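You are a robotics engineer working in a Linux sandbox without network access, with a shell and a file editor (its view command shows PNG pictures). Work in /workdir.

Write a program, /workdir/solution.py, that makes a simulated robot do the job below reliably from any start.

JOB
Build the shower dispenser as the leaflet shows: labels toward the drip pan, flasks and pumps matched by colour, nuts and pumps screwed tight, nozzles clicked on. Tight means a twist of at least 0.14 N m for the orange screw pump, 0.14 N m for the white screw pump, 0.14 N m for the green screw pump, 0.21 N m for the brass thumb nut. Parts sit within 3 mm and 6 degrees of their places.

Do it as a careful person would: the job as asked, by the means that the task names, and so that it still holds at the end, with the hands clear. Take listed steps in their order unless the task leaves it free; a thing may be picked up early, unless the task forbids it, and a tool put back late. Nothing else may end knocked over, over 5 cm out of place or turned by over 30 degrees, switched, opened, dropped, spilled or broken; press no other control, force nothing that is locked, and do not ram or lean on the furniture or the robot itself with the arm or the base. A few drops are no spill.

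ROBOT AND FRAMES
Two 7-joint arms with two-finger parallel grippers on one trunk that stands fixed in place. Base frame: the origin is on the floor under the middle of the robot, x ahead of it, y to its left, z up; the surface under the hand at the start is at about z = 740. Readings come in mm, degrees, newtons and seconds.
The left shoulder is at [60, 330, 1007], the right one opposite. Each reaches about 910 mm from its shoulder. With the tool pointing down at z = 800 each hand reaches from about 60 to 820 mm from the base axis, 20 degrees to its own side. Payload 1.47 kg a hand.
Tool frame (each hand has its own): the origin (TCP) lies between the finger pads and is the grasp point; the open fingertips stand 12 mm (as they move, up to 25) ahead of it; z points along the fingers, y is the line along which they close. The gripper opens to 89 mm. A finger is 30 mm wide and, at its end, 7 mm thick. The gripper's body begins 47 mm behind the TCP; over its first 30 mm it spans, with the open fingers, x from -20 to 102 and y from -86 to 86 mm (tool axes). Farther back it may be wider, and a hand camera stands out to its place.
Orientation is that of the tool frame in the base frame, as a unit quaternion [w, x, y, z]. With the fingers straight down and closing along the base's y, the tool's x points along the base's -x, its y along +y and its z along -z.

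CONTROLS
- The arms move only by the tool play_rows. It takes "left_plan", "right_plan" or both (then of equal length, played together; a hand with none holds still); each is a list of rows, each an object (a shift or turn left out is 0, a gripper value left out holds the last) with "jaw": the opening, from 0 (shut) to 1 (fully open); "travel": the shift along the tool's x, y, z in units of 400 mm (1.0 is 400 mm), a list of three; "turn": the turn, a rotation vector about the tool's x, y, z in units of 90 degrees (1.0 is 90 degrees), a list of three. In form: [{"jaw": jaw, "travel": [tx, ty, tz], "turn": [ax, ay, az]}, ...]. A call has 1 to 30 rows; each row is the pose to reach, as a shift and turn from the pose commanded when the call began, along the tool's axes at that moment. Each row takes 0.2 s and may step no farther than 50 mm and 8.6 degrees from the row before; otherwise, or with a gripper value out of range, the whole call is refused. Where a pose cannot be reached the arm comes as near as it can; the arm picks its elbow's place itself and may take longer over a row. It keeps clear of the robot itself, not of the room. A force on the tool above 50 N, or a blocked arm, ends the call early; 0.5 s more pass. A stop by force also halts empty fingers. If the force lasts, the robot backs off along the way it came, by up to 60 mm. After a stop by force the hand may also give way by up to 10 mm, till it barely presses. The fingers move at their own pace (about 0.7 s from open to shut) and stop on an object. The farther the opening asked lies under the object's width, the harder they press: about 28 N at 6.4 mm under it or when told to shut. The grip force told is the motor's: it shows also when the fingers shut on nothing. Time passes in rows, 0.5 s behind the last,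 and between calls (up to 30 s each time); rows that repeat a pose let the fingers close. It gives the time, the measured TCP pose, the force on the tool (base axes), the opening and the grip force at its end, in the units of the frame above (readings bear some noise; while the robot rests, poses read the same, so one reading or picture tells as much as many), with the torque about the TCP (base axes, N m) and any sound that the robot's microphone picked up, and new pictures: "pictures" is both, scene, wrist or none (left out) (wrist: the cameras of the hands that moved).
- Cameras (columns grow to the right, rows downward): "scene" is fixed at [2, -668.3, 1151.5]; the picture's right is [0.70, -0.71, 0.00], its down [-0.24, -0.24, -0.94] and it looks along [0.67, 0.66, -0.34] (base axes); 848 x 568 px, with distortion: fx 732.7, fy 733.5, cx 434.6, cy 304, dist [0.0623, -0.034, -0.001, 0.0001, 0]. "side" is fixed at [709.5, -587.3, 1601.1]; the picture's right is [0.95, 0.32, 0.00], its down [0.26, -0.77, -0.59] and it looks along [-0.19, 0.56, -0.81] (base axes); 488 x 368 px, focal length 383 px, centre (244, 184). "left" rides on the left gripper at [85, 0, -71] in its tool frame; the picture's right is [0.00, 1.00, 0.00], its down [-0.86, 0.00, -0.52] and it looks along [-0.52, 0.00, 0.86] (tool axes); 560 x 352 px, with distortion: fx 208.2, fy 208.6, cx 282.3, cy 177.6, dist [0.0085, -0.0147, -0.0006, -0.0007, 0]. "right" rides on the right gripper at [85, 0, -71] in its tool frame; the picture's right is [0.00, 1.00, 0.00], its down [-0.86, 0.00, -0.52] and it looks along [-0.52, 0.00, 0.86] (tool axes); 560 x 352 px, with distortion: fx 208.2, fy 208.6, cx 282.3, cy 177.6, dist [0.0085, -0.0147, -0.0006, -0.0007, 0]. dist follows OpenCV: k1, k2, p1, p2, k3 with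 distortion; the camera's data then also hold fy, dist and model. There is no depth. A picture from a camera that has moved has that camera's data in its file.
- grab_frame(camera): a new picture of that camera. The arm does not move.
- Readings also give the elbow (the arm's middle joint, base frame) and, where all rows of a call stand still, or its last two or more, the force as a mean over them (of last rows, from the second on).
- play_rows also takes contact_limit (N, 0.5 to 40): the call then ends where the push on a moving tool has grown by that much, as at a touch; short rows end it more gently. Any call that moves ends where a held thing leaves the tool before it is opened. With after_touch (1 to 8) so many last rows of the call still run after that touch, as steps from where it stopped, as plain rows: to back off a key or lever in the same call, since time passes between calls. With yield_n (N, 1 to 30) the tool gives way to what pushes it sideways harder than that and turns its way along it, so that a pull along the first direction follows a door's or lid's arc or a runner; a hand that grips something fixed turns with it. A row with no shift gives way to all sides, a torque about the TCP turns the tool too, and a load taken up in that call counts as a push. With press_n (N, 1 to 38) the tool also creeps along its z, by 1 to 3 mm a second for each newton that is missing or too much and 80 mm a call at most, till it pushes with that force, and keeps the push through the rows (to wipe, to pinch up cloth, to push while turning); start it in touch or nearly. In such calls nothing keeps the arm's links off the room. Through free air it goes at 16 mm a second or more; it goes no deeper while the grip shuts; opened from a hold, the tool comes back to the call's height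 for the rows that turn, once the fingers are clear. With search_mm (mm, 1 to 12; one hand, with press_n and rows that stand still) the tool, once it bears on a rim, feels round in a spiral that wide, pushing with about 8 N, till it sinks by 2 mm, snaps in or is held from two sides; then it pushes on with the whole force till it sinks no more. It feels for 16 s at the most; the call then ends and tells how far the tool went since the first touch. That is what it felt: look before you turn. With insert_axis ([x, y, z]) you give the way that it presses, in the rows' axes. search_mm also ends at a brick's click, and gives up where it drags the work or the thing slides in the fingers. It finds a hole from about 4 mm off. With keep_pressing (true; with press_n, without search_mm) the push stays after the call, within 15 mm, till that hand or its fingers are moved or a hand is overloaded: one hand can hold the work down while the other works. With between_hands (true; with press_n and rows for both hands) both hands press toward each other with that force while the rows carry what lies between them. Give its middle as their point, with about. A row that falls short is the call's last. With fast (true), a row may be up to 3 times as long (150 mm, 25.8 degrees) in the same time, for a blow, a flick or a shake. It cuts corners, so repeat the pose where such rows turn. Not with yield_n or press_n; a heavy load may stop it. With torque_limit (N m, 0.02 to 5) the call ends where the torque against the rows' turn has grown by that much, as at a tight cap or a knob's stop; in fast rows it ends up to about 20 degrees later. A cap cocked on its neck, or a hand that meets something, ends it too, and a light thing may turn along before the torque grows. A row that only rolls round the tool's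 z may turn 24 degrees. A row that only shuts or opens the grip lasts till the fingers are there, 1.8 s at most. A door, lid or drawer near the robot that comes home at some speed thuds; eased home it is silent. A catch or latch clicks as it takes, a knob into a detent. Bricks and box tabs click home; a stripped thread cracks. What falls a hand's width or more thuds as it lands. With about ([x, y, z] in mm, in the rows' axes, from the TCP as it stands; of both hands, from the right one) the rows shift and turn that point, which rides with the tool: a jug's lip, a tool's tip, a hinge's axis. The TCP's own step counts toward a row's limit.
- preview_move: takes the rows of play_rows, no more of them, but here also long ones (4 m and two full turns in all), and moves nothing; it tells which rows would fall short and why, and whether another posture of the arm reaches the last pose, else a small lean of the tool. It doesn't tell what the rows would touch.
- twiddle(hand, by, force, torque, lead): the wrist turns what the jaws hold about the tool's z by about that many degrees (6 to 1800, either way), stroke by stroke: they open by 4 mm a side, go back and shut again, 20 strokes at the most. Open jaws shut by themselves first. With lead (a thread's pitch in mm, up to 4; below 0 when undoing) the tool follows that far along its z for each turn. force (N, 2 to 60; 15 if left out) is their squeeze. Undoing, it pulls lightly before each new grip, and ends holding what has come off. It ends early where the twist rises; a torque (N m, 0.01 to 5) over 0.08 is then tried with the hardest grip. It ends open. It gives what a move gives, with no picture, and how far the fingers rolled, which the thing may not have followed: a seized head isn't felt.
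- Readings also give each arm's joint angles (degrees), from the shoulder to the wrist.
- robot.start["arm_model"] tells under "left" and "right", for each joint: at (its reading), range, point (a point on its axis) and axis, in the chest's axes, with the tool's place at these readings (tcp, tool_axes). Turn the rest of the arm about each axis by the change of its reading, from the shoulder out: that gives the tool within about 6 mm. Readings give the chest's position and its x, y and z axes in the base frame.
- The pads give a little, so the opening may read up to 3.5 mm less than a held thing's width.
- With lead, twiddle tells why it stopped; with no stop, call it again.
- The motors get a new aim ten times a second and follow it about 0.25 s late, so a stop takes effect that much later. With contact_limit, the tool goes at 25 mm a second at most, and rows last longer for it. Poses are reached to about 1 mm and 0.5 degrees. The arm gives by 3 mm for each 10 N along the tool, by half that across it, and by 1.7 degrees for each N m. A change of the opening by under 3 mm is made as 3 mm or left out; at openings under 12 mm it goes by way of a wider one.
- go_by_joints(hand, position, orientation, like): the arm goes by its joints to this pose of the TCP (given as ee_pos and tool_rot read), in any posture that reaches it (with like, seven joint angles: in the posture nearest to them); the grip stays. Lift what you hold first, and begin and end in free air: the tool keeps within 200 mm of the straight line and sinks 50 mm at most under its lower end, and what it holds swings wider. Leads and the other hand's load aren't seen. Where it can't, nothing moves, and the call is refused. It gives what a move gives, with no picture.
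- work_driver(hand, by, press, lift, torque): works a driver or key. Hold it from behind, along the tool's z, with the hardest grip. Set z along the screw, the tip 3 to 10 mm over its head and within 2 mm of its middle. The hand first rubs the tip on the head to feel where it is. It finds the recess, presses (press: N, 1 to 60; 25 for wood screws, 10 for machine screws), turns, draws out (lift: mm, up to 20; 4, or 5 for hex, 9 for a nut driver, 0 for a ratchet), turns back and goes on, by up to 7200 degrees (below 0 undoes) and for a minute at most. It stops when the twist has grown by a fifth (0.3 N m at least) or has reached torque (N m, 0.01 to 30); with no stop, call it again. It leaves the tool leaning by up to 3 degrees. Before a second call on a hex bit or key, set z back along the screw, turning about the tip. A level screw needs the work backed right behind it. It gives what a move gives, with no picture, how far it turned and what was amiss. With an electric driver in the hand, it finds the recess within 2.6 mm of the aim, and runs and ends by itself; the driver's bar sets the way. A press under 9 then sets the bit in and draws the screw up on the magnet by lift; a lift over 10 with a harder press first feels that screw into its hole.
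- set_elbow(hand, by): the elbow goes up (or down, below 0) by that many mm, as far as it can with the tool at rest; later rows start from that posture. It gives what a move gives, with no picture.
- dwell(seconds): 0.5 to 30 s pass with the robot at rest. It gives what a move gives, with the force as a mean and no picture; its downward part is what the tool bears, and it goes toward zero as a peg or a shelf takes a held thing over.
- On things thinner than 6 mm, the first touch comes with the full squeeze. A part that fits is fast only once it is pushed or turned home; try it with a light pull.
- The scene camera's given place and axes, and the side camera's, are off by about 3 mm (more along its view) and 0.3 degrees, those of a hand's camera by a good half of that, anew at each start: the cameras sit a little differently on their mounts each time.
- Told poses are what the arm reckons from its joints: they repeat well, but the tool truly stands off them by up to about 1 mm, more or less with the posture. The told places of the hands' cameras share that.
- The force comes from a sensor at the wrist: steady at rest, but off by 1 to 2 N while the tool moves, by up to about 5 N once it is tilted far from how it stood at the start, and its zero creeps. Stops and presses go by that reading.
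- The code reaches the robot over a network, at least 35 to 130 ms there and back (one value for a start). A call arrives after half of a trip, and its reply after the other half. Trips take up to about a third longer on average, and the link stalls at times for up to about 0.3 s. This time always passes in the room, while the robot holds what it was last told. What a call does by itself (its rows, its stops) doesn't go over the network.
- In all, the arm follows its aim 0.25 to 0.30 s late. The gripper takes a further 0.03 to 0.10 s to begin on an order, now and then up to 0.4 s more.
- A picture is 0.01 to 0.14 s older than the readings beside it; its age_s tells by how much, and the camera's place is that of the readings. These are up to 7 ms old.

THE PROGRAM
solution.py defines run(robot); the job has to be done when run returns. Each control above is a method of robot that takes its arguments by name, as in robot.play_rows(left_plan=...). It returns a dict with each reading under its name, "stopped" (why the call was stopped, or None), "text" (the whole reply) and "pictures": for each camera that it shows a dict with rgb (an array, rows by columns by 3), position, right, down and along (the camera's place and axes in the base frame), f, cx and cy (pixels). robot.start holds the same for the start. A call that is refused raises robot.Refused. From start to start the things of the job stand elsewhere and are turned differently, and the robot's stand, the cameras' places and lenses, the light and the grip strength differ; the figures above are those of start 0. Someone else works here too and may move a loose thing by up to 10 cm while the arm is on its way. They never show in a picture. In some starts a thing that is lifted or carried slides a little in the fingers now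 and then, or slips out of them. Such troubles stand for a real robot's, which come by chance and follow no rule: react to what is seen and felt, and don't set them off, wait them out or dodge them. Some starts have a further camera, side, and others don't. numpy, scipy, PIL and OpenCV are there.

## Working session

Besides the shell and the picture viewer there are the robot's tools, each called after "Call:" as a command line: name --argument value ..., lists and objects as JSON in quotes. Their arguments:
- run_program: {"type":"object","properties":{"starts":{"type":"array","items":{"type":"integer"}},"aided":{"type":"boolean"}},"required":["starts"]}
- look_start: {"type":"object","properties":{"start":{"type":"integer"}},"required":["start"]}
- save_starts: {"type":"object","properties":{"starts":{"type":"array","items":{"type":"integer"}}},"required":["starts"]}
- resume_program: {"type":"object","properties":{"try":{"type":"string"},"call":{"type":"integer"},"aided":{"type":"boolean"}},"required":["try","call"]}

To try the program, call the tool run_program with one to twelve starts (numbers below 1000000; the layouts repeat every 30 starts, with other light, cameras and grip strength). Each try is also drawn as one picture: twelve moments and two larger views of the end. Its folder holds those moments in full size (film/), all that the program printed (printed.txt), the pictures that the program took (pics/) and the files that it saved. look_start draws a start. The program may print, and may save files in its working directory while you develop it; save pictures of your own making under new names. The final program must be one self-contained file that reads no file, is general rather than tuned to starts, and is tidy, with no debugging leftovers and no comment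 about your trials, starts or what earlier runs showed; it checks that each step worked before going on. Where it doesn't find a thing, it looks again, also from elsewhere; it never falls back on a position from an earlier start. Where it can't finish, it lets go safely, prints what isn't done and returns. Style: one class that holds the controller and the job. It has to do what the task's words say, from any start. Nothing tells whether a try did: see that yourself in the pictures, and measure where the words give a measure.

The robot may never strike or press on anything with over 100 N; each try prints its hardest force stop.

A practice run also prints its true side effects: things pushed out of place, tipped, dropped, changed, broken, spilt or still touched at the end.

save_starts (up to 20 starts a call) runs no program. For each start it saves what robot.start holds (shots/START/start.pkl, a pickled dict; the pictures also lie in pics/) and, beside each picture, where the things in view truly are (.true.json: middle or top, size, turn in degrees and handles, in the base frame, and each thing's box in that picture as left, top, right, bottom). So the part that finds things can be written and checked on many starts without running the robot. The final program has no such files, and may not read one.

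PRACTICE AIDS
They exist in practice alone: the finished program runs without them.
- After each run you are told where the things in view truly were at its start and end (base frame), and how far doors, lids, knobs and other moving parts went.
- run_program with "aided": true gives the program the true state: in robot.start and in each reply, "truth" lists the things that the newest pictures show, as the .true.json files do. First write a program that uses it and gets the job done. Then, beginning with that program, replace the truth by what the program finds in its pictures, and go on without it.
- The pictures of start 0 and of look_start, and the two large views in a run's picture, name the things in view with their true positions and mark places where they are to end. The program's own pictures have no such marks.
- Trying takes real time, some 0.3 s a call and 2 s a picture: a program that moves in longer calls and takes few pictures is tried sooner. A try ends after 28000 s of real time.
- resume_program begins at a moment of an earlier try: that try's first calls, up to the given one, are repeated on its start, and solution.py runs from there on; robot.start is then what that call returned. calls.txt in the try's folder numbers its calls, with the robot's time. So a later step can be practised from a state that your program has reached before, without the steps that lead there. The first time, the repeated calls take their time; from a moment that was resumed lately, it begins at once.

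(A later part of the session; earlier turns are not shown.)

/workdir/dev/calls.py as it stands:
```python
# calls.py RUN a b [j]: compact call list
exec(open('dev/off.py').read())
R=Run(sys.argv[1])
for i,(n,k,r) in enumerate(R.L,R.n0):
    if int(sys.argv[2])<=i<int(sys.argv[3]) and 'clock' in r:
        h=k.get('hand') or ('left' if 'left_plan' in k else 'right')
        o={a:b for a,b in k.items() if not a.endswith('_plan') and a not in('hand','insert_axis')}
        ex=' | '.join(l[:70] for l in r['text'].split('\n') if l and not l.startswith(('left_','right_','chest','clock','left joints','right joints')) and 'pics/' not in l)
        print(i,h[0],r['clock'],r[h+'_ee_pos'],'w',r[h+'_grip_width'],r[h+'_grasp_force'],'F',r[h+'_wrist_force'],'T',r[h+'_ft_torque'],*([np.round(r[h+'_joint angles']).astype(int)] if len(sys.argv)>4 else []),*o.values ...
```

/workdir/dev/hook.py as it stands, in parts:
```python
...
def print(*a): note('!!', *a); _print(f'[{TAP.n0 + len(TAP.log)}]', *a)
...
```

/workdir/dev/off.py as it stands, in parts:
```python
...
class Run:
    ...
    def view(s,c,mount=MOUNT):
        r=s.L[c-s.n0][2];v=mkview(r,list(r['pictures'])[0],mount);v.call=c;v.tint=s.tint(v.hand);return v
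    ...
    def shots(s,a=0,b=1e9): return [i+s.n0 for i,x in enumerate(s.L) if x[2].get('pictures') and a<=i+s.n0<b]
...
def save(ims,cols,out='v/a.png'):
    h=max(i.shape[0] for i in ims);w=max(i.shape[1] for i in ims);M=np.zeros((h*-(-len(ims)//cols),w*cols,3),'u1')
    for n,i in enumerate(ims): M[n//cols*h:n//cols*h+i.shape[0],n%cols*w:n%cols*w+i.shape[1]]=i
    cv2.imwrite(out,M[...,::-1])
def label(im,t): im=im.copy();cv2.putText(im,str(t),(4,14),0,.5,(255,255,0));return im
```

```bash
cd /workdir
mkdir -p bak && cp dev/vis.py dev/vis2.py dev/job.py dev/hook.py bak/ && for s in 36 37 38 39 40 41 42 43; do echo "== $s"; grep -h 'SLIP\|!! Try\|thud\|short\|aside\|found' runs/019_start$s/notes.txt | cut -c1-230; grep -h ' slide' runs/019_start$s/notes.txt | awk '$(NF-1)>$NF+0.06 || $(NF-1)<0.45' | head -8; done; for s in 38 43; do python3 dev/calls.py 019_start$s 0 999 | grep -i 'above\|50 N\|overload' | cut -c1-300; done
```

```text
== 36
[87] aside (420.0 160.0 740.0|0.0 0.0 0.0)
[200]  slide [ 4.1 -1.6  4. ] 0.23 0.17
== 37
[86] preview left hand would fall short: row 2 (row 2: the arm is stretched; short by 5.0 mm and 3.0 degrees; another posture of the arm reaches the last pose)
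[87] preview left hand would fall short: row 2 (row 2: the arm is stretched; short by 10.0 mm and 7.0 degrees; another posture of the arm reaches the last pose)
[88] aside (420.0 60.0 740.0|0.0 0.0 0.0)
[89] short (715.9 7.0 928.0|116.4 -116.4 20.5) (661.9 -11.3 928.6|69.8 -155.3 6.7) [21.2, 64.4, 20.9, 25.2, -8.3, 93.9, -101.1] left hand out of reach, approached as far as the arm can: row 8 (row 8: the arm is stretched; short by
[133] aside (528.0 240.0 740.0|0.0 0.0 -15.0)
[220]  slide [ 3.4 -1.2  3.1] 0.34 0.27
[251]  slide [-0.9  0.2 -1.6] 0.43 0.41
[419]  slide [0. 0. 0.] 0.43 0.43
[424]  slide [ 0.3 -0.   1. ] 0.44 0.43
[508]  slide [0.3 0.3 1.7] 0.43 0.42
[513]  slide [ 0.2 -0.2 -0.1] 0.44 0.44
[559]  slide [-0.2  0.1  1.9] 0.58 0.49
[575]  slide [-0.6  0.2  1. ] 0.63 0.53
== 38
[141] aside (420.0 0.0 740.0|0.0 0.0 0.0)
[100]  slide [-0.5  3.5  0.2] 0.75 0.45
[105]  slide [-0.5  3.  -0.1] 0.72 0.42
[212]  slide [-2.4  1.1 -0.8] 0.35 0.32
[415]  slide [-0.9 -0.9  1.1] 0.64 0.29
[419]  slide [-0.7 -0.9  1.9] 0.67 0.34
[424]  slide [-0.5 -1.   2. ] 0.69 0.39
[604]  slide [-1.1 -0.4  0.9] 0.76 0.63
[608]  slide [-1.1 -0.4  0.9] 0.70 0.57
== 39
[102] !! Trying again: the grid is not where it was.
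[112] found the grid (427.7 -0.7 740.0|0.0 0.0 -0.9) 0.79
[160] aside (420.0 300.0 740.0|0.0 0.0 0.0)
[178] short (400.0 -400.0 1100.0|61.6 169.1 0.0) (397.5 -401.4 1096.6|-61.7 -169.0 -0.7) [2.3, -26.1, -11.0, 120.1, -4.4, 85.5, -147.2] 
[237] aside (420.0 -40.0 740.0|0.0 0.0 15.0)
[310]  slide [0.5 0.1 1.7] 0.30 0.28
== 40
[350] heard thud [ 447.7 -343.3  933.1]
[350] SLIP from (442.5 -350.7 739.8|0.0 0.0 0.0) at (448.3 -343.7 903.7|0.0 -0.0 1.1) to (602.3 -158.7 903.1|-0.0 -0.2 27.3) stopped in row 1 (right hand): the held thing left the tool; the commanded pose is now the measured one
[350] !! Trying again: the nut slipped out of the fingers.
[360] found the nut (448.3 -343.7 903.7|0.0 -0.0 1.1) 0.0
[391] found the nut (606.1 157.2 740.0|0.0 0.0 0.0) 0.09
[206]  slide [-0.1  0.2 -0.1] 0.31 0.30
[237]  slide [-0.8  0.4 -1.9] 0.32 0.30
== 41
[123] aside (420.0 300.0 740.0|0.0 0.0 -15.0)
[657] short (570.2 -40.7 976.5|29.9 177.3 0.2) (568.5 -42.1 980.1|-29.8 -177.3 0.5) [-0.2, 27.0, 38.7, 84.8, -17.2, 74.7, -120.8] 
[48]  slide [-0.6  2.8  0.2] 0.91 0.82
[52]  slide [-0.6  2.5 -0.1] 0.91 0.83
[56]  slide [-0.6  2.4  0. ] 0.91 0.84
[60]  slide [-0.6  2.3  0.1] 0.92 0.83
[218]  slide [0.2 0.  0.2] 0.39 0.38
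[351]  slide [0.4 2.5 1.3] 0.59 0.30
[355]  slide [0.8 2.1 1.5] 0.60 0.28
[359]  slide [1.5 1.8 2.9] 0.60 0.27
== 42
[125] heard thud [630.8 104.8 994.8]
[125] SLIP from (690.7 213.1 740.3|0.0 0.0 12.1) at (630.7 105.0 899.0|0.1 -0.1 0.9) to (581.6 17.5 899.1|0.1 -0.1 -8.6) stopped in row 4 (left hand): the held thing left the tool; the commanded pose is now the measured one
[125] !! Trying again: the white flask slipped out of the fingers.
[134] found the white flask (848.2 59.8 740.0|0.0 0.0 -37.8) 0.17
[162] found the white flask (700.3 136.9 740.0|0.0 0.0 -11.4) 0.14
[52]  slide [ 0.3  3.8 -0.4] 0.81 0.55
== 43
[93] aside (420.0 280.0 740.0|0.0 0.0 0.0)
[45]  slide [-0.4  2.5  0. ] 0.88 0.79
[57]  slide [-0.3  2.3 -0.2] 0.88 0.81
[210]  slide [-0.2 -0.3 -1.3] 0.31 0.30
[344]  slide [-0.3  3.1  0.9] 0.60 0.30
[348]  slide [1.9 1.3 0.9] 0.64 0.28
[352]  slide [0.3 2.6 0.1] 0.64 0.29
[356]  slide [1.7 1.3 2.2] 0.64 0.28
[361]  slide [1.8 1.5 3.2] 0.64 0.25
583 r 1616.1 [601.7, 71.6, 934.2] w 0.0 20.8 F [-0.4, -0.5, 1.5] T [-0.01, 0.03, -0.02] 34 heard: snap | stops so far: 1, the hardest at 50 N | stopped in row 8 (right hand): the force on the tool passed its limit 
584 r 1617.3 [600.5, 70.3, 975.6] w 0.0 20.5 F [0.1, -0.4, -0.2] T [0.05, 0.0, -0.04] stops so far: 1, the hardest at 50 N
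585 r 1619.0 [600.5, 70.3, 975.7] w 88.7 0.1 F [0.1, -0.3, -0.3] T [0.05, 0.01, -0.04] stops so far: 1, the hardest at 50 N
586 r 1620.0 [600.5, 70.3, 975.7] w 88.7 0.0 F [0.1, -0.3, -0.2] T [0.03, 0.01, -0.03] wrist stops so far: 1, the hardest at 50 N
587 r 1622.7 [570.0, 19.6, 967.8] w 88.7 0.1 F [-0.3, -0.3, -0.4] T [0.03, -0.04, -0.03] stops so far: 1, the hardest at 50 N
588 r 1623.7 [570.2, 19.8, 968.0] w 88.7 0.0 F [0.1, -0.4, -0.5] T [0.06, 0.02, -0.03] wrist stops so far: 1, the hardest at 50 N
589 r 1626.8 [585.2, 0.1, 968.4] w 88.7 0.0 F [-0.2, -0.3, 0.0] T [0.04, -0.01, -0.01] stops so far: 1, the hardest at 50 N
590 r 1627.8 [585.5, -0.3, 968.6] w 88.7 0.1 F [-0.1, -0.2, -0.4] T [0.02, -0.01, -0.02] wrist stops so far: 1, the hardest at 50 N
592 r 1633.5 [545.5, -276.0, 961.2] w 88.7 0.1 F [-0.2, -0.2, -0.2] T [0.02, -0.03, -0.03] stops so far: 1, the hardest at 50 N
593 r 1635.7 [525.2, -413.2, 957.3] w 88.7 0.1 F [-0.4, -0.3, -0.3] T [0.04, -0.04, -0.02] stops so far: 1, the hardest at 50 N
594 r 1636.8 [525.3, -413.0, 957.3] w 88.7 0.1 F [-0.2, -0.3, -0.4] T [0.04, -0.02, -0.02] wrist stops so far: 1, the hardest at 50 N
595 r 1643.8 [525.1, -412.5, 797.2] w 34.0 0.1 F [0.1, -0.4, -0.2] T [0.05, 0.03, -0.02] 8 stops so far: 1, the hardest at 50 N
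596 r 1644.9 [525.2, -412.5, 797.6] w 34.0 0.1 F [0.0, -0.2, -0.1] T [0.03, 0.0, -0.02] wrist stops so far: 1, the hardest at 50 N
597 r 1646.8 [525.7, -412.5, 767.5] w 34.0 0.1 F [-0.1, -0.4, -0.3] T [0.05, -0.01, -0.01] 6 stops so far: 1, the hardest at 50 N
598 r 1648.3 [525.5, -412.6, 767.3] w 22.8 27.8 F [-0.3, -0.5, -0.3] T [0.07, -0.04, -0.03] stops so far: 1, the hardest at 50 N
599 r 1649.3 [525.5, -412.6, 767.3] w 22.8 27.6 F [-0.2, -0.4, -0.3] T [0.05, -0.02, -0.03] wrist stops so far: 1, the hardest at 50 N
600 r 1650.4 [525.5, -412.7, 780.2] w 22.8 28.1 F [-0.2, -0.5, -0.5] T [0.06, -0.03, -0.03] 10 stops so far: 1, the hardest at 50 N
601 r 1653.0 [526.0, -412.4, 954.7] w 22.8 27.9 F [-0.4, -0.4, -0.5] T [0.06, -0.05, -0.02] stops so far: 1, the hardest at 50 N
602 r 1656.6 [606.6, 2.1, 955.6] w 22.8 27.9 F [-0.3, -0.4, -0.3] T [0.05, -0.04, -0.03] stops so far: 1, the hardest at 50 N
603 r 1658.4 [606.3, 3.2, 954.7] w 22.8 28.1 F [-0.4, -0.5, -0.3] T [0.06, -0.05, -0.03] wrist stops so far: 1, the hardest at 50 N
604 r 1659.6 [607.9, 2.5, 954.7] w 22.8 27.9 F [-0.2, -0.4, -0.3] T [0.06, -0.01, -0.03] stops so far: 1, the hardest at 50 N
605 r 1662.3 [608.1, 6.3, 930.0] w 22.8 27.9 F [0.0, -0.3, -0.3] T [0.04, 0.0, -0.03] 10 stops so far: 1, the hardest at 50 N
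606 r 1665.1 [608.0, 6.3, 927.0] w 22.8 27.6 F [0.0, -0.3, 0.2] T [0.06, -0.02, -0.02] 8 stops so far: 1, the hardest at 50 N | stopped in row 10 (right hand): the force on the tool changed by as mu
607 r 1666.2 [608.1, 6.4, 927.0] w 22.8 27.5 F [-0.1, -0.5, -0.1] T [0.07, -0.01, -0.02] wrist stops so far: 1, the hardest at 50 N
608 r 1667.4 [607.8, 6.4, 930.1] w 22.8 27.8 F [-0.2, -0.4, -0.3] T [0.05, -0.04, -0.02] stops so far: 1, the hardest at 50 N
609 r 1668.4 [608.1, 2.0, 929.8] w 22.8 27.7 F [-0.3, -0.4, -0.4] T [0.06, -0.05, -0.04] 10 stops so far: 1, the hardest at 50 N
610 r 1671.1 [608.8, 2.7, 924.4] w 22.8 27.7 F [-1.3, -1.4, 6.2] T [0.04, 0.0, -0.02] 8 stops so far: 1, the hardest at 50 N
611 r 1672.1 [608.9, 2.8, 924.4] w 22.8 27.7 F [-1.2, -1.4, 6.2] T [0.05, -0.01, -0.02] wrist stops so far: 1, the hardest at 50 N
612 r 1674.7 [609.7, 3.0, 921.7] w 22.8 28.5 F [-3.3, -2.2, 17.9] T [0.03, 0.06, -0.03] 18 stops so far: 1, the hardest at 50 N
613 r 1675.5 [607.7, 2.5, 921.6] w 22.8 27.8 F [-0.2, -0.3, 0.3] T [0.06, 0.0, -0.03] stops so far: 1, the hardest at 50 N
614 r 1676.8 [608.0, 1.6, 921.5] w 31.3 0.1 F [-0.2, -0.5, -0.2] T [0.06, -0.02, -0.03] stops so far: 1, the hardest at 50 N
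615 r 1677.8 [608.3, 2.1, 966.3] w 31.3 0.0 F [-0.2, -0.3, -0.4] T [0.04, -0.02, -0.02] stops so far: 1, the hardest at 50 N
616 r 1683.0 [608.3, 1.8, 962.5] w 0.0 20.5 F [0.0, -0.7, -0.3] T [0.1, 0.0, -0.02] stops so far: 1, the hardest at 50 N
617 r 1685.4 [608.3, 2.4, 938.2] w 0.0 21.0 F [-0.2, -0.5, 0.7] T [0.04, -0.02, -0.03] 4 stops so far: 1, the hardest at 50 N | stopped in row 9 (right hand): the force on the tool changed by as muc
618 r 1687.2 [609.4, 4.2, 933.7] w 0.0 21.1 F [-1.1, -1.0, 3.0] T [0.04, 0.01, -0.03] 34 heard: snap | stops so far: 2, the hardest at 50 N | stopped in row 6 (right hand): the force on the tool passed its limit 
619 r 1688.2 [606.3, 2.8, 975.7] w 0.0 20.9 F [-0.2, -0.1, -1.1] T [0.04, -0.01, -0.02] stops so far: 2, the hardest at 50 N
620 r 1689.8 [607.3, 2.2, 976.5] w 88.7 0.1 F [-0.4, -0.2, -0.4] T [0.04, -0.05, -0.03] stops so far: 2, the hardest at 50 N
621 r 1690.9 [607.3, 2.2, 976.5] w 88.7 0.1 F [-0.2, -0.3, -0.4] T [0.04, -0.03, -0.02] wrist stops so far: 2, the hardest at 50 N
622 r 1693.4 [571.1, 19.6, 967.7] w 88.7 0.0 F [-0.2, -0.4, -0.3] T [0.05, -0.04, -0.02] stops so far: 2, the hardest at 50 N
623 r 1694.4 [571.3, 19.4, 968.1] w 88.7 0.0 F [-0.3, -0.3, -0.4] T [0.04, -0.04, -0.03] wrist stops so far: 2, the hardest at 50 N
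624 r 1697.3 [586.0, 0.0, 968.7] w 88.7 0.1 F [-0.3, -0.1, -0.1] T [0.01, -0.03, -0.01] stops so far: 2, the hardest at 50 N
625 r 1698.4 [586.4, -0.3, 968.5] w 88.7 0.1 F [-0.1, -0.3, -0.3] T [0.03, -0.02, 0.0] wrist stops so far: 2, the hardest at 50 N
626 r 1701.2 [587.7, -2.3, 967.4] w 88.7 0.1 F [0.4, -1.0, -0.7] T [0.11, 0.03, -0.01] 200 right hand out of reach, approached as far as the arm can: row 1 | stops so far: 2, the hardest at 50 N
628 r 1705.2 [543.9, -219.2, 960.2] w 88.7 0.0 F [-0.4, -0.2, -0.2] T [0.03, -0.06, -0.03] stops so far: 2, the hardest at 50 N
629 r 1707.0 [527.6, -300.5, 957.5] w 88.7 0.0 F [-0.3, -0.1, -0.3] T [0.02, -0.03, -0.01] stops so far: 2, the hardest at 50 N
630 r 1708.1 [527.6, -300.5, 957.5] w 88.7 0.0 F [-0.1, -0.3, -0.3] T [0.04, -0.01, -0.02] wrist stops so far: 2, the hardest at 50 N
631 r 1715.2 [527.6, -300.8, 797.3] w 33.7 0.0 F [-0.2, -0.1, -0.3] T [0.02, -0.04, -0.02] 8 stops so far: 2, the hardest at 50 N
632 r 1716.2 [527.6, -300.8, 797.6] w 33.7 0.0 F [-0.1, -0.2, -0.3] T [0.03, -0.03, -0.02] wrist stops so far: 2, the hardest at 50 N
633 r 1718.2 [527.8, -300.2, 767.6] w 33.7 0.1 F [0.0, -0.2, -0.2] T [0.03, -0.01, -0.02] 6 stops so far: 2, the hardest at 50 N
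634 r 1719.4 [527.7, -300.1, 767.6] w 22.8 28.2 F [-0.1, -0.2, 0.0] T [0.05, -0.02, -0.01] stops so far: 2, the hardest at 50 N
635 r 1720.5 [527.7, -300.2, 767.6] w 22.8 28.0 F [0.0, -0.2, -0.3] T [0.03, 0.0, -0.01] wrist stops so far: 2, the hardest at 50 N
636 r 1721.9 [527.5, -300.4, 779.0] w 22.8 27.5 F [-0.2, -0.5, -0.5] T [0.06, -0.02, -0.03] 10 stops so far: 2, the hardest at 50 N
637 r 1723.5 [527.4, -300.5, 955.5] w 22.8 27.9 F [0.2, -0.6, -0.9] T [0.08, 0.03, -0.01] stops so far: 2, the hardest at 50 N
638 r 1725.6 [615.4, -64.5, 955.6] w 22.8 27.6 F [-0.2, -0.7, -0.5] T [0.11, -0.04, -0.03] stops so far: 2, the hardest at 50 N
639 r 1726.6 [614.8, -65.1, 955.0] w 22.8 28.9 F [-0.2, -0.4, -0.3] T [0.05, -0.03, -0.01] wrist stops so far: 2, the hardest at 50 N
640 r 1727.8 [614.8, -65.1, 955.0] w 22.8 27.8 F [-0.3, -0.2, -0.2] T [0.03, -0.04, -0.01] stops so far: 2, the hardest at 50 N
641 r 1730.4 [614.0, -61.0, 929.9] w 22.8 27.7 F [-0.4, -0.5, -0.5] T [0.07, -0.05, -0.02] 10 stops so far: 2, the hardest at 50 N
642 r 1732.9 [614.4, -61.0, 928.4] w 22.8 27.8 F [-0.3, -0.1, -0.6] T [0.01, -0.04, -0.02] 8 stops so far: 2, the hardest at 50 N | stopped in row 9 (right hand): the force on the tool changed by as muc
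643 r 1734.0 [614.5, -60.9, 928.4] w 22.8 27.8 F [-0.4, -0.2, -0.5] T [0.01, -0.06, -0.03] wrist stops so far: 2, the hardest at 50 N
644 r 1735.2 [614.8, -60.8, 930.9] w 22.8 28.1 F [-0.5, -0.2, -0.4] T [0.03, -0.07, -0.01] stops so far: 2, the hardest at 50 N
645 r 1736.2 [614.3, -65.7, 930.4] w 22.8 28.3 F [-0.2, -0.2, -0.3] T [0.01, -0.02, -0.02] 10 stops so far: 2, the hardest at 50 N
646 r 1738.9 [615.6, -65.3, 926.0] w 22.8 27.6 F [-1.1, -0.8, 7.4] T [0.03, -0.01, -0.02] 8 stops so far: 2, the hardest at 50 N
647 r 1740.0 [615.6, -65.3, 926.0] w 22.8 27.1 F [-1.1, -0.7, 7.2] T [0.01, -0.02, -0.02] wrist stops so far: 2, the hardest at 50 N
648 r 1741.3 [614.4, -65.7, 930.0] w 22.8 27.8 F [-0.4, -0.3, -0.6] T [0.04, -0.06, -0.02] stops so far: 2, the hardest at 50 N
649 r 1742.4 [615.9, -65.9, 930.1] w 22.8 27.9 F [-0.4, -0.2, -0.4] T [0.02, -0.06, -0.01] 10 stops so far: 2, the hardest at 50 N
650 r 1745.4 [616.3, -65.2, 926.0] w 22.8 27.9 F [-0.8, -0.4, 0.5] T [0.05, -0.07, -0.01] 8 stops so far: 2, the hardest at 50 N | stopped in row 10 (right hand): the force on the tool changed by as mu
651 r 1746.5 [616.4, -65.1, 926.1] w 22.8 27.9 F [-0.6, -0.7, 0.4] T [0.07, -0.06, -0.02] wrist stops so far: 2, the hardest at 50 N
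652 r 1747.6 [617.0, -66.1, 930.2] w 22.8 27.8 F [-0.4, -0.3, -0.4] T [0.05, -0.06, -0.02] stops so far: 2, the hardest at 50 N
653 r 1748.7 [612.4, -66.7, 930.7] w 22.8 27.8 F [-0.3, -0.4, -0.7] T [0.05, -0.03, -0.02] 10 stops so far: 2, the hardest at 50 N
654 r 1751.6 [613.0, -65.6, 926.2] w 22.8 28.3 F [-0.2, -0.1, 0.3] T [0.06, -0.06, -0.02] 8 stops so far: 2, the hardest at 50 N | stopped in row 10 (right hand): the force on the tool changed by as mu
655 r 1752.6 [613.1, -65.6, 926.2] w 22.8 27.7 F [-0.3, 0.0, 0.4] T [0.05, -0.07, -0.02] wrist stops so far: 2, the hardest at 50 N
656 r 1753.8 [612.9, -65.9, 930.5] w 22.8 27.9 F [-0.3, -0.3, -0.6] T [0.05, -0.04, -0.02] stops so far: 2, the hardest at 50 N
657 r 1754.9 [614.8, -67.8, 930.3] w 22.8 27.5 F [-0.5, -0.2, -0.6] T [0.03, -0.07, -0.02] 10 stops so far: 2, the hardest at 50 N
658 r 1757.9 [615.1, -67.4, 926.1] w 22.8 27.4 F [-0.4, 0.2, 0.7] T [0.03, -0.03, -0.02] 8 stops so far: 2, the hardest at 50 N | stopped in row 10 (right hand): the force on the tool changed by as mu
659 r 1759.0 [615.1, -67.4, 926.1] w 22.8 27.9 F [-0.4, 0.1, 0.4] T [0.01, -0.02, -0.02] wrist stops so far: 2, the hardest at 50 N
660 r 1760.3 [614.6, -68.0, 930.1] w 22.8 28.1 F [-0.5, -0.3, -0.7] T [0.04, -0.07, -0.02] stops so far: 2, the hardest at 50 N
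661 r 1761.5 [614.3, -64.0, 930.6] w 22.8 28.2 F [-0.3, -0.3, -0.6] T [0.03, -0.06, -0.02] 10 stops so far: 2, the hardest at 50 N
662 r 1764.4 [614.5, -64.5, 925.9] w 22.8 28.0 F [-0.7, -0.6, -0.3] T [0.06, -0.06, -0.03] 8 stops so far: 2, the hardest at 50 N | stopped in row 10 (right hand): the force on the tool changed by as mu
663 r 1765.5 [614.6, -64.5, 925.9] w 22.8 28.0 F [-0.7, -0.5, -0.3] T [0.04, -0.07, -0.02] wrist stops so far: 2, the hardest at 50 N
664 r 1766.6 [613.9, -63.7, 930.2] w 22.8 27.7 F [-0.5, -0.4, -0.8] T [0.06, -0.07, -0.03] stops so far: 2, the hardest at 50 N
665 r 1767.7 [616.3, -62.6, 930.3] w 22.8 28.2 F [-0.5, -0.3, -0.8] T [0.04, -0.08, -0.01] 10 stops so far: 2, the hardest at 50 N
666 r 1770.2 [617.3, -62.3, 928.4] w 22.8 27.7 F [-0.6, -0.4, -0.1] T [0.02, -0.05, -0.02] 8 stops so far: 2, the hardest at 50 N | stopped in row 10 (right hand): the force on the tool changed by as mu
667 r 1771.3 [617.2, -62.4, 928.4] w 22.8 28.0 F [-0.5, -0.2, -0.6] T [0.04, -0.07, -0.03] wrist stops so far: 2, the hardest at 50 N
668 r 1772.4 [617.2, -62.3, 930.6] w 22.8 27.6 F [-0.4, -0.3, -0.8] T [0.04, -0.07, -0.02] stops so far: 2, the hardest at 50 N
669 r 1773.6 [612.9, -68.6, 930.3] w 22.8 28.2 F [-0.3, -0.1, -0.4] T [0.02, -0.05, -0.03] 10 stops so far: 2, the hardest at 50 N
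670 r 1776.2 [612.9, -68.3, 928.0] w 22.8 28.0 F [-0.2, -0.1, -0.5] T [0.02, -0.04, -0.03] 8 stops so far: 2, the hardest at 50 N | stopped in row 10 (right hand): the force on the tool changed by as mu
671 r 1777.3 [612.8, -68.3, 928.0] w 22.8 27.6 F [-0.3, -0.4, -0.5] T [0.04, -0.03, -0.03] wrist stops so far: 2, the hardest at 50 N
672 r 1778.5 [612.2, -68.4, 930.3] w 22.8 27.9 F [-0.4, -0.4, -0.5] T [0.06, -0.06, -0.02] stops so far: 2, the hardest at 50 N
673 r 1779.5 [616.4, -67.3, 930.4] w 22.8 27.6 F [-0.5, -0.4, -0.8] T [0.04, -0.08, -0.02] 10 stops so far: 2, the hardest at 50 N
674 r 1782.0 [617.3, -66.9, 928.5] w 22.8 27.5 F [-0.6, -0.5, 0.0] T [0.05, -0.06, -0.02] 8 stops so far: 2, the hardest at 50 N | stopped in row 10 (right hand): the force on the tool changed by as mu
675 r 1783.0 [617.2, -67.7, 928.7] w 22.8 27.3 F [-0.3, -0.5, -0.5] T [0.05, -0.04, -0.01] wrist stops so far: 2, the hardest at 50 N
676 r 1784.2 [617.4, -67.2, 930.9] w 22.8 28.3 F [-0.4, -0.5, -0.7] T [0.08, -0.05, -0.02] stops so far: 2, the hardest at 50 N
677 r 1785.2 [614.5, -63.6, 930.4] w 22.8 28.1 F [-0.6, -0.6, -0.6] T [0.08, -0.08, -0.03] 10 stops so far: 2, the hardest at 50 N
678 r 1788.2 [615.2, -63.9, 926.1] w 22.8 27.6 F [-0.7, -0.7, -0.1] T [0.05, -0.07, -0.03] 8 stops so far: 2, the hardest at 50 N | stopped in row 10 (right hand): the force on the tool changed by as mu
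679 r 1789.2 [614.8, -63.1, 926.3] w 22.8 29.0 F [-0.7, -0.8, -0.2] T [0.06, -0.08, -0.02] wrist stops so far: 2, the hardest at 50 N
680 r 1790.4 [614.4, -63.1, 930.1] w 22.8 28.3 F [-0.5, -0.4, -1.0] T [0.07, -0.06, -0.03] stops so far: 2, the hardest at 50 N
681 r 1791.5 [611.9, -63.1, 930.4] w 22.8 28.3 F [0.1, -0.1, -0.5] T [0.03, 0.01, -0.02] 10 stops so far: 2, the hardest at 50 N
682 r 1794.2 [611.9, -62.8, 928.5] w 22.8 28.1 F [-0.5, -0.4, -0.3] T [0.04, -0.05, -0.02] 8 stops so far: 2, the hardest at 50 N | stopped in row 10 (right hand): the force on the tool changed by as mu
683 r 1795.2 [611.9, -62.8, 928.5] w 22.8 27.7 F [-0.5, -0.5, -0.7] T [0.06, -0.07, -0.02] wrist stops so far: 2, the hardest at 50 N
684 r 1796.3 [611.7, -64.3, 930.6] w 22.8 28.1 F [-0.5, -0.4, -0.9] T [0.05, -0.07, -0.03] stops so far: 2, the hardest at 50 N
685 r 1797.4 [614.7, -65.2, 929.9] w 22.8 28.1 F [-0.3, -0.4, -0.7] T [0.05, -0.04, -0.03] 10 stops so far: 2, the hardest at 50 N
686 r 1800.4 [615.1, -65.0, 925.9] w 22.8 28.3 F [-0.7, -0.6, -0.4] T [0.09, -0.09, -0.03] 8 stops so far: 2, the hardest at 50 N | stopped in row 10 (right hand): the force on the tool changed by as mu
687 r 1801.4 [614.9, -65.0, 926.0] w 22.8 28.1 F [-0.3, -0.4, -0.4] T [0.05, -0.06, -0.03] wrist stops so far: 2, the hardest at 50 N
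688 r 1804.0 [617.1, -63.9, 923.4] w 22.8 28.0 F [-3.2, -2.1, 17.7] T [0.0, 0.03, -0.01] 18 stops so far: 2, the hardest at 50 N
689 r 1804.9 [615.3, -64.8, 923.1] w 22.8 28.0 F [-0.8, -0.4, 1.1] T [0.05, -0.07, -0.04] stops so far: 2, the hardest at 50 N
690 r 1806.1 [615.1, -64.8, 922.2] w 31.3 0.1 F [-0.4, -0.2, -0.7] T [0.01, -0.07, -0.03] stops so far: 2, the hardest at 50 N
691 r 1807.1 [615.3, -65.0, 966.7] w 31.3 0.1 F [-0.4, -1.0, -1.0] T [0.14, -0.06, -0.02] stops so far: 2, the hardest at 50 N
692 r 1812.3 [614.4, -66.6, 961.4] w 0.0 20.8 F [-0.4, -0.6, -0.7] T [0.08, -0.07, -0.04] stops so far: 2, the hardest at 50 N
693 r 1814.7 [615.1, -65.6, 938.3] w 0.0 21.0 F [-0.5, -0.5, 0.3] T [0.05, -0.06, -0.03] 4 stops so far: 2, the hardest at 50 N | stopped in row 9 (right hand): the force on the tool changed by as muc
694 r 1817.3 [616.6, -63.4, 933.4] w 0.0 22.8 F [-6.8, -4.8, 33.7] T [0.03, 0.27, -0.01] 34 heard: snap | stops so far: 2, the hardest at 50 N
695 r 1818.5 [613.3, -67.1, 978.2] w 0.0 20.6 F [-0.6, -0.4, -0.5] T [0.07, -0.07, -0.02] stops so far: 2, the hardest at 50 N
696 r 1820.2 [613.3, -67.2, 977.7] w 88.7 0.1 F [-0.4, -0.5, -0.6] T [0.08, -0.06, -0.02] stops so far: 2, the hardest at 50 N
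697 r 1821.2 [613.3, -67.2, 977.7] w 88.7 0.1 F [-0.3, -0.6, -0.7] T [0.09, -0.04, -0.02] wrist stops so far: 2, the hardest at 50 N
698 r 1823.7 [570.3, 19.5, 967.5] w 88.7 0.1 F [-0.4, -0.5, -0.7] T [0.07, -0.05, -0.03] stops so far: 2, the hardest at 50 N
699 r 1824.8 [570.5, 19.7, 967.7] w 88.7 0.1 F [-0.5, -0.6, -0.7] T [0.09, -0.07, -0.03] wrist stops so far: 2, the hardest at 50 N
700 r 1827.6 [585.0, -0.5, 967.6] w 88.7 0.1 F [-0.2, -1.3, -1.2] T [0.18, -0.02, -0.02] stops so far: 2, the hardest at 50 N
701 r 1828.7 [585.5, -0.3, 967.9] w 88.7 0.1 F [-0.2, -0.5, -0.6] T [0.06, -0.02, -0.02] wrist stops so far: 2, the hardest at 50 N
702 r 1833.2 [398.6, -400.2, 1101.2] w 88.7 0.0 F [0.1, -0.9, -0.7] T [0.1, 0.03, -0.02] stops so far: 2, the hardest at 50 N
603 r 1618.2 [612.9, -27.2, 933.4] w 0.0 21.4 F [0.0, -0.6, 3.6] T [-0.01, 0.14, -0.01] 34 heard: snap | stops so far: 1, the hardest at 50 N | stopped in row 7 (right hand): the force on the tool passed its limit 
604 r 1619.2 [610.2, -27.8, 978.6] w 0.0 21.2 F [0.5, 0.0, -0.2] T [0.01, 0.05, -0.01] stops so far: 1, the hardest at 50 N
605 r 1620.8 [610.0, -28.3, 979.5] w 88.8 0.0 F [0.7, -0.2, 0.5] T [0.03, 0.1, -0.01] stops so far: 1, the hardest at 50 N
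606 r 1621.9 [610.0, -28.3, 979.5] w 88.8 0.2 F [0.7, -0.2, 0.1] T [0.03, 0.1, -0.01] wrist stops so far: 1, the hardest at 50 N
607 r 1624.3 [573.4, -13.9, 969.1] w 88.8 0.1 F [0.9, 0.2, 0.4] T [-0.02, 0.12, -0.01] stops so far: 1, the hardest at 50 N
608 r 1625.4 [573.6, -14.0, 968.9] w 88.8 0.0 F [0.6, 0.2, 0.3] T [-0.02, 0.08, -0.01] wrist stops so far: 1, the hardest at 50 N
609 r 1628.4 [588.8, -34.4, 968.2] w 88.8 0.0 F [0.6, 0.0, 0.4] T [0.0, 0.11, -0.01] stops so far: 1, the hardest at 50 N
610 r 1629.4 [589.3, -34.7, 967.9] w 88.8 0.1 F [0.5, 0.3, 0.5] T [-0.03, 0.08, -0.02] wrist stops so far: 1, the hardest at 50 N
612 r 1635.2 [452.7, -299.3, 959.3] w 88.8 0.0 F [0.5, -0.1, 0.3] T [0.02, 0.08, -0.02] stops so far: 1, the hardest at 50 N
613 r 1636.2 [452.5, -298.8, 959.1] w 88.8 0.0 F [0.4, 0.2, 0.5] T [-0.02, 0.07, -0.01] wrist stops so far: 1, the hardest at 50 N
614 r 1643.3 [452.1, -298.6, 798.1] w 33.6 0.1 F [0.5, 0.4, 0.6] T [-0.05, 0.05, -0.02] 8 stops so far: 1, the hardest at 50 N
615 r 1644.3 [452.1, -298.6, 798.1] w 33.6 0.0 F [0.5, 0.2, 0.5] T [-0.03, 0.06, -0.01] wrist stops so far: 1, the hardest at 50 N
616 r 1646.3 [452.1, -298.8, 767.3] w 33.6 0.1 F [0.4, 0.1, 0.5] T [0.0, 0.06, -0.02] 6 stops so far: 1, the hardest at 50 N
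617 r 1647.7 [452.0, -298.9, 767.5] w 22.7 27.7 F [0.4, 0.3, 0.7] T [-0.04, 0.07, -0.02] stops so far: 1, the hardest at 50 N
618 r 1648.7 [452.0, -298.9, 767.5] w 22.7 27.9 F [0.4, 0.2, 0.5] T [-0.03, 0.06, -0.02] wrist stops so far: 1, the hardest at 50 N
619 r 1649.9 [452.4, -298.8, 779.8] w 22.7 28.2 F [0.6, 0.0, 0.1] T [0.0, 0.09, -0.01] 10 stops so far: 1, the hardest at 50 N
620 r 1651.5 [452.3, -299.1, 955.7] w 22.7 27.8 F [0.8, 0.2, 0.2] T [-0.02, 0.12, -0.02] stops so far: 1, the hardest at 50 N
621 r 1654.3 [624.9, -94.6, 955.9] w 22.7 27.5 F [0.8, 0.0, 0.4] T [-0.01, 0.12, -0.01] stops so far: 1, the hardest at 50 N
622 r 1656.2 [624.9, -94.7, 955.1] w 22.7 27.9 F [0.7, -0.1, 0.4] T [0.02, 0.1, -0.01] wrist stops so far: 1, the hardest at 50 N
623 r 1657.2 [624.9, -94.7, 955.4] w 22.7 28.6 F [0.7, -0.2, 0.3] T [0.04, 0.1, -0.01] stops so far: 1, the hardest at 50 N
624 r 1659.9 [624.2, -91.4, 929.8] w 22.7 27.5 F [0.6, -0.1, 0.3] T [0.02, 0.09, -0.01] 10 stops so far: 1, the hardest at 50 N
625 r 1662.5 [625.1, -90.8, 928.3] w 22.7 27.9 F [0.8, 0.0, 0.9] T [-0.01, 0.11, -0.02] 8 stops so far: 1, the hardest at 50 N | stopped in row 10 (right hand): the force on the tool changed by as mu
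626 r 1663.5 [624.3, -90.5, 928.4] w 22.7 27.9 F [0.5, 0.2, 0.4] T [-0.03, 0.08, -0.02] wrist stops so far: 1, the hardest at 50 N
627 r 1664.5 [624.5, -90.5, 930.6] w 22.7 27.4 F [0.7, 0.1, 0.3] T [-0.01, 0.1, -0.02] stops so far: 1, the hardest at 50 N
628 r 1665.5 [624.6, -95.3, 930.3] w 22.7 27.7 F [0.4, 0.3, 0.0] T [-0.04, 0.05, -0.01] 10 stops so far: 1, the hardest at 50 N
629 r 1668.2 [625.2, -95.1, 925.3] w 22.7 28.1 F [-0.2, -0.2, 6.7] T [-0.01, 0.14, -0.01] 8 stops so far: 1, the hardest at 50 N
630 r 1669.2 [625.2, -95.1, 925.2] w 22.7 27.1 F [-0.4, -0.2, 6.8] T [-0.01, 0.14, -0.01] wrist stops so far: 1, the hardest at 50 N
631 r 1671.6 [626.6, -94.5, 922.6] w 22.7 27.1 F [-2.9, -1.8, 17.4] T [-0.04, 0.13, -0.01] 18 stops so far: 1, the hardest at 50 N
632 r 1673.2 [624.4, -95.2, 923.3] w 22.7 28.4 F [0.6, 0.1, -0.5] T [-0.02, 0.1, -0.01] stops so far: 1, the hardest at 50 N
633 r 1674.5 [624.5, -95.1, 923.8] w 31.2 0.2 F [0.4, -0.1, 0.0] T [0.02, 0.05, -0.01] stops so far: 1, the hardest at 50 N
634 r 1675.5 [624.3, -94.9, 968.4] w 31.2 0.0 F [0.6, 0.3, -0.1] T [-0.05, 0.1, -0.01] stops so far: 1, the hardest at 50 N
635 r 1680.2 [625.8, -94.9, 962.9] w 0.0 20.6 F [0.8, 0.1, 0.0] T [-0.01, 0.11, -0.01] stops so far: 1, the hardest at 50 N
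636 r 1682.6 [625.9, -94.9, 937.1] w 0.0 22.0 F [0.6, 0.0, 0.8] T [0.02, 0.11, 0.0] 4 stops so far: 1, the hardest at 50 N | stopped in row 9 (right hand): the force on the tool changed by as muc
637 r 1685.3 [628.0, -93.0, 932.8] w 0.0 22.1 F [-6.8, -4.9, 34.7] T [-0.06, 0.46, 0.0] 34 heard: snap | stops so far: 1, the hardest at 50 N
638 r 1687.1 [624.9, -97.1, 979.2] w 0.0 20.7 F [0.4, 0.1, 0.5] T [-0.02, 0.06, -0.01] stops so far: 1, the hardest at 50 N
639 r 1688.7 [624.9, -97.1, 979.2] w 88.8 0.1 F [0.3, 0.2, 0.5] T [-0.02, 0.05, -0.01] stops so far: 1, the hardest at 50 N
640 r 1689.8 [624.9, -97.1, 979.2] w 88.8 0.0 F [0.3, 0.1, 0.4] T [-0.02, 0.05, -0.02] wrist stops so far: 1, the hardest at 50 N
641 r 1692.2 [572.9, -15.0, 967.8] w 88.8 0.1 F [0.5, 0.4, 0.2] T [-0.05, 0.08, 0.0] stops so far: 1, the hardest at 50 N
642 r 1693.2 [573.1, -15.2, 967.9] w 88.8 0.0 F [0.5, 0.0, 0.2] T [0.0, 0.07, 0.0] wrist stops so far: 1, the hardest at 50 N
643 r 1696.2 [588.3, -34.4, 968.0] w 88.8 0.1 F [0.4, -0.2, 0.0] T [0.02, 0.06, -0.01] stops so far: 1, the hardest at 50 N
644 r 1697.3 [588.3, -34.3, 968.2] w 88.8 0.1 F [0.6, -0.1, 0.2] T [0.01, 0.08, -0.01] wrist stops so far: 1, the hardest at 50 N
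645 r 1701.5 [399.0, -400.3, 1101.1] w 88.8 0.1 F [0.5, 0.0, 0.1] T [-0.01, 0.08, -0.02] stops so far: 1, the hardest at 50 N
```

```bash
cd /workdir && ls runs/019_start36 runs/019_start36/film; for s in 36 37 38 39 41 43; do echo "== $s"; grep -h 'push\|press' runs/019_start$s/notes.txt | tr '\n' ' '; echo; grep -h 'screw' runs/019_start$s/notes.txt | awk '{printf "%s/%s ", $3,$4}'; echo; grep -c lower runs/019_start$s/notes.txt; done
```

```text
runs/019_start36:
calls.txt
cps.pkl
film
film.png
log.pkl
notes.txt
pics
printed.txt
solution.py

runs/019_start36/film:
00_0s.png
01_36s.png
02_106s.png
03_171s.png
04_237s.png
05_332s.png
06_467s.png
07_710s.png
08_985s.png
09_1230s.png
10_1464s.png
11_1699s.png
== 36
[259]  press 1.9 1.8 False [264]  press 1.7 1.6 False [532]  push 11.0 4.7 [539]  press 5.1 1.3 True [573]  push 11.3 5.8 [580]  press 5.2 0.1 True [610]  push 10.8 5.5 [617]  press 5.4 0.5 True 
720.0/0 720.0/0 720.0/0 1.0/1 120.0/1 64.0/2 720.0/0 720.0/0 720.0/0 68.0/1 1.0/2 669.0/1 2.0/2 674.0/1 8.0/2 671.0/1 2.0/2 
24
== 37
[283]  press 0.9 0.9 False [288]  press 1.0 1.0 False [584]  push 10.7 5.6 [590]  press 6.0 1.0 True [624]  push 11.3 6.3 [631]  press 6.2 1.2 True [661]  push 11.3 1.2 [667]  press 0.9 0.7 False 
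720.0/0 720.0/0 720.0/0 10.0/1 53.0/2 720.0/0 720.0/0 720.0/0 10.0/1 0.0/2 674.0/1 7.0/2 672.0/1 1.0/2 679.0/1 9.0/2 
32
== 38
[270]  press 6.7 2.4 False [275]  press 2.2 2.1 False [280]  press 2.7 2.5 False [285]  press 2.2 2.1 False [290]  press 2.4 2.3 False [295]  press 2.3 2.2 False [578]  push 10.6 5.3 [584]  press 5.9 1.7 True [613]  push 10.0 4.5 [619]  press 5.8 1.3 True [689]  push 11.3 6.0 [695]  press 6.2 1.3 True 
720.0/0 720.0/0 720.0/0 72.0/1 0.0/2 720.0/0 720.0/0 720.0/0 122.0/1 1.0/2 671.0/1 1.0/2 680.0/1 8.0/2 681.0/1 10.0/2 
38
== 39
[368]  press 5.4 5.2 False [373]  press 3.8 3.6 False [378]  press 1.0 0.9 False [383]  press 1.0 0.9 False [653]  push 11.1 5.6 [659]  press 6.0 0.9 True [687]  push 10.8 5.4 [693]  press 5.9 1.1 True [721]  push 11.1 5.7 [727]  press 6.0 1.4 True 
720.0/0 720.0/0 720.0/0 28.0/1 72.0/2 720.0/0 720.0/0 720.0/0 10.0/1 120.0/1 92.0/2 681.0/1 11.0/2 681.0/1 2.0/2 681.0/1 2.0/2 
24
== 41
[276]  press 1.0 0.9 False [281]  press 1.1 1.0 False [570]  push 11.1 6.0 [576]  press 6.2 0.9 True [612]  push 11.3 5.8 [619]  press 6.3 1.0 True [649]  push 11.6 1.4 [656]  press 1.8 1.5 False 
720.0/0 720.0/0 720.0/0 255.0/1 1.0/2 720.0/0 720.0/0 720.0/0 10.0/1 1.0/2 678.0/1 2.0/2 720.0/0 1.0/1 2.0/2 720.0/0 1.0/1 2.0/2 
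34
== 43
[269]  press 1.1 0.9 False [274]  press 1.0 0.8 False [543]  push 8.6 -0.6 [549]  press 1.2 0.4 False [598]  push 10.7 2.6 [604]  press 5.9 1.1 True [632]  push 11.0 5.2 [638]  press 5.1 0.8 True 
720.0/0 720.0/0 720.0/0 92.0/1 47.0/2 720.0/0 720.0/0 720.0/0 17.0/1 1.0/2 681.0/1 7.0/2 681.0/1 1.0/2 681.0/1 1.0/2 
33
```

```bash
cd /workdir
sed -i "s/'left joints','right joints')) and 'pics\/' not in l)/'left joints','right joints','stops so far')) and 'pics\/' not in l)/" dev/calls.py
python3 - <<'E'
exec(open('dev/off.py').read())
ims=[]
for n,a,b in(('019_start40',350,362),('019_start42',125,136)):
    R=Run(n);S=R.shots(a,b);print(S);ims+=[label(R.view(c).rgb,c) for c in S[:3]]
R=Run('019_start36');ims+=[label(R.view(c).rgb,c) for c in R.shots(188,201)[-3:]]
save(ims,3)
E
```

```text
[353, 356, 359]
[127, 130, 133]
```

View /workdir/v/a.png

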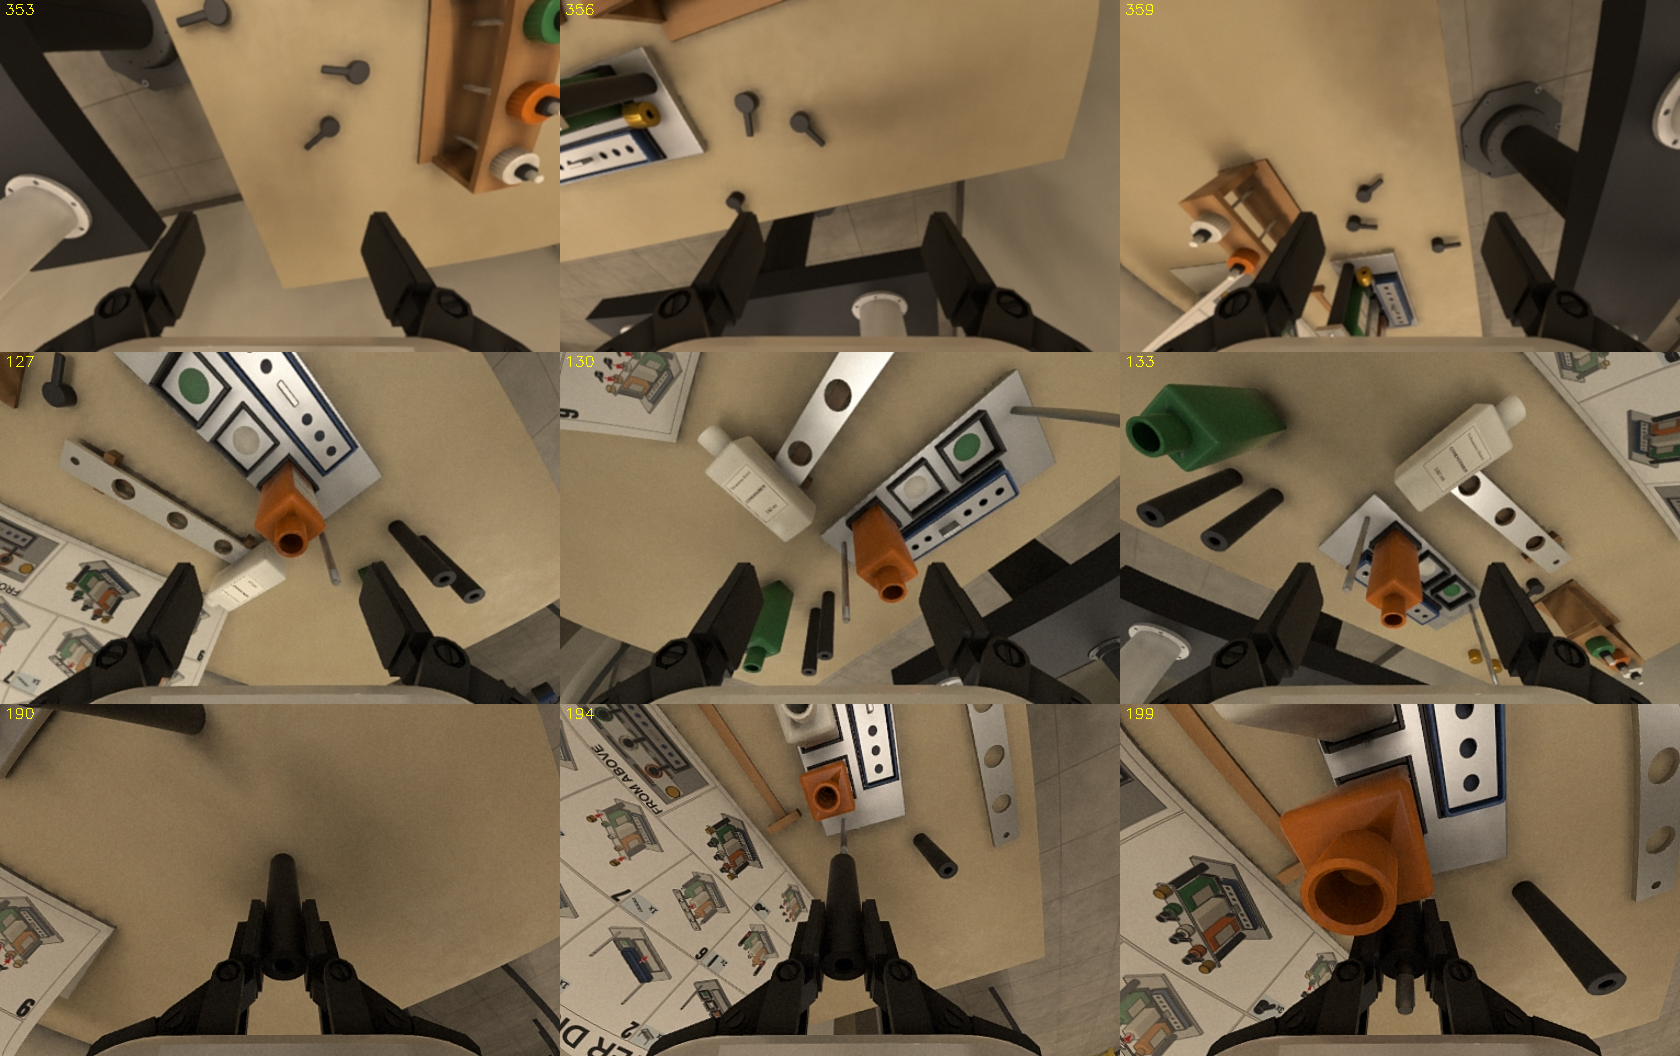

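```bash
cd /workdir && python3 - <<'E'
exec(open('dev/off.py').read())
R=Run('019_start40');S=R.shots(362,400);print(S)
save([label(cv2.resize(R.view(c).rgb,None,fx=.75,fy=.75,interpolation=cv2.INTER_AREA),c) for c in S[:12]],4)
E
ls runs/019_start40/film | tail -3; python3 dev/calls.py 019_start40 346 351 | cut -c1-200
```

```text
[363, 365, 367, 369, 371, 374, 378, 380, 382, 384, 386, 389]
09_599s.png
10_853s.png
11_932s.png
346 r 853.4 [441.8, -350.6, 769.2] w 27.6 27.4 F [0.1, 0.1, 0.3] T [0.0, 0.01, 0.0] wrist 
347 r 854.6 [441.9, -351.4, 781.0] w 27.6 28.2 F [-0.1, 0.2, -1.3] T [-0.04, -0.03, -0.01] 10 
348 r 856.1 [441.0, -350.4, 932.6] w 27.9 0.0 F [0.0, 0.3, 0.3] T [-0.04, -0.02, 0.0] 
349 r 856.7 [447.7, -343.3, 933.1] w 0.0 22.9 F [0.0, 0.4, 0.4] T [-0.03, -0.03, 0.0] heard: thud | stopped in row 1 (right hand): the held thing left the tool; the comma
350 r 857.7 [447.6, -343.3, 933.1] w 0.0 23.0 F [-0.4, 0.1, 0.1] T [-0.01, -0.07, 0.0] 200 right hand out of reach, approached as far as the arm can: row 1
```

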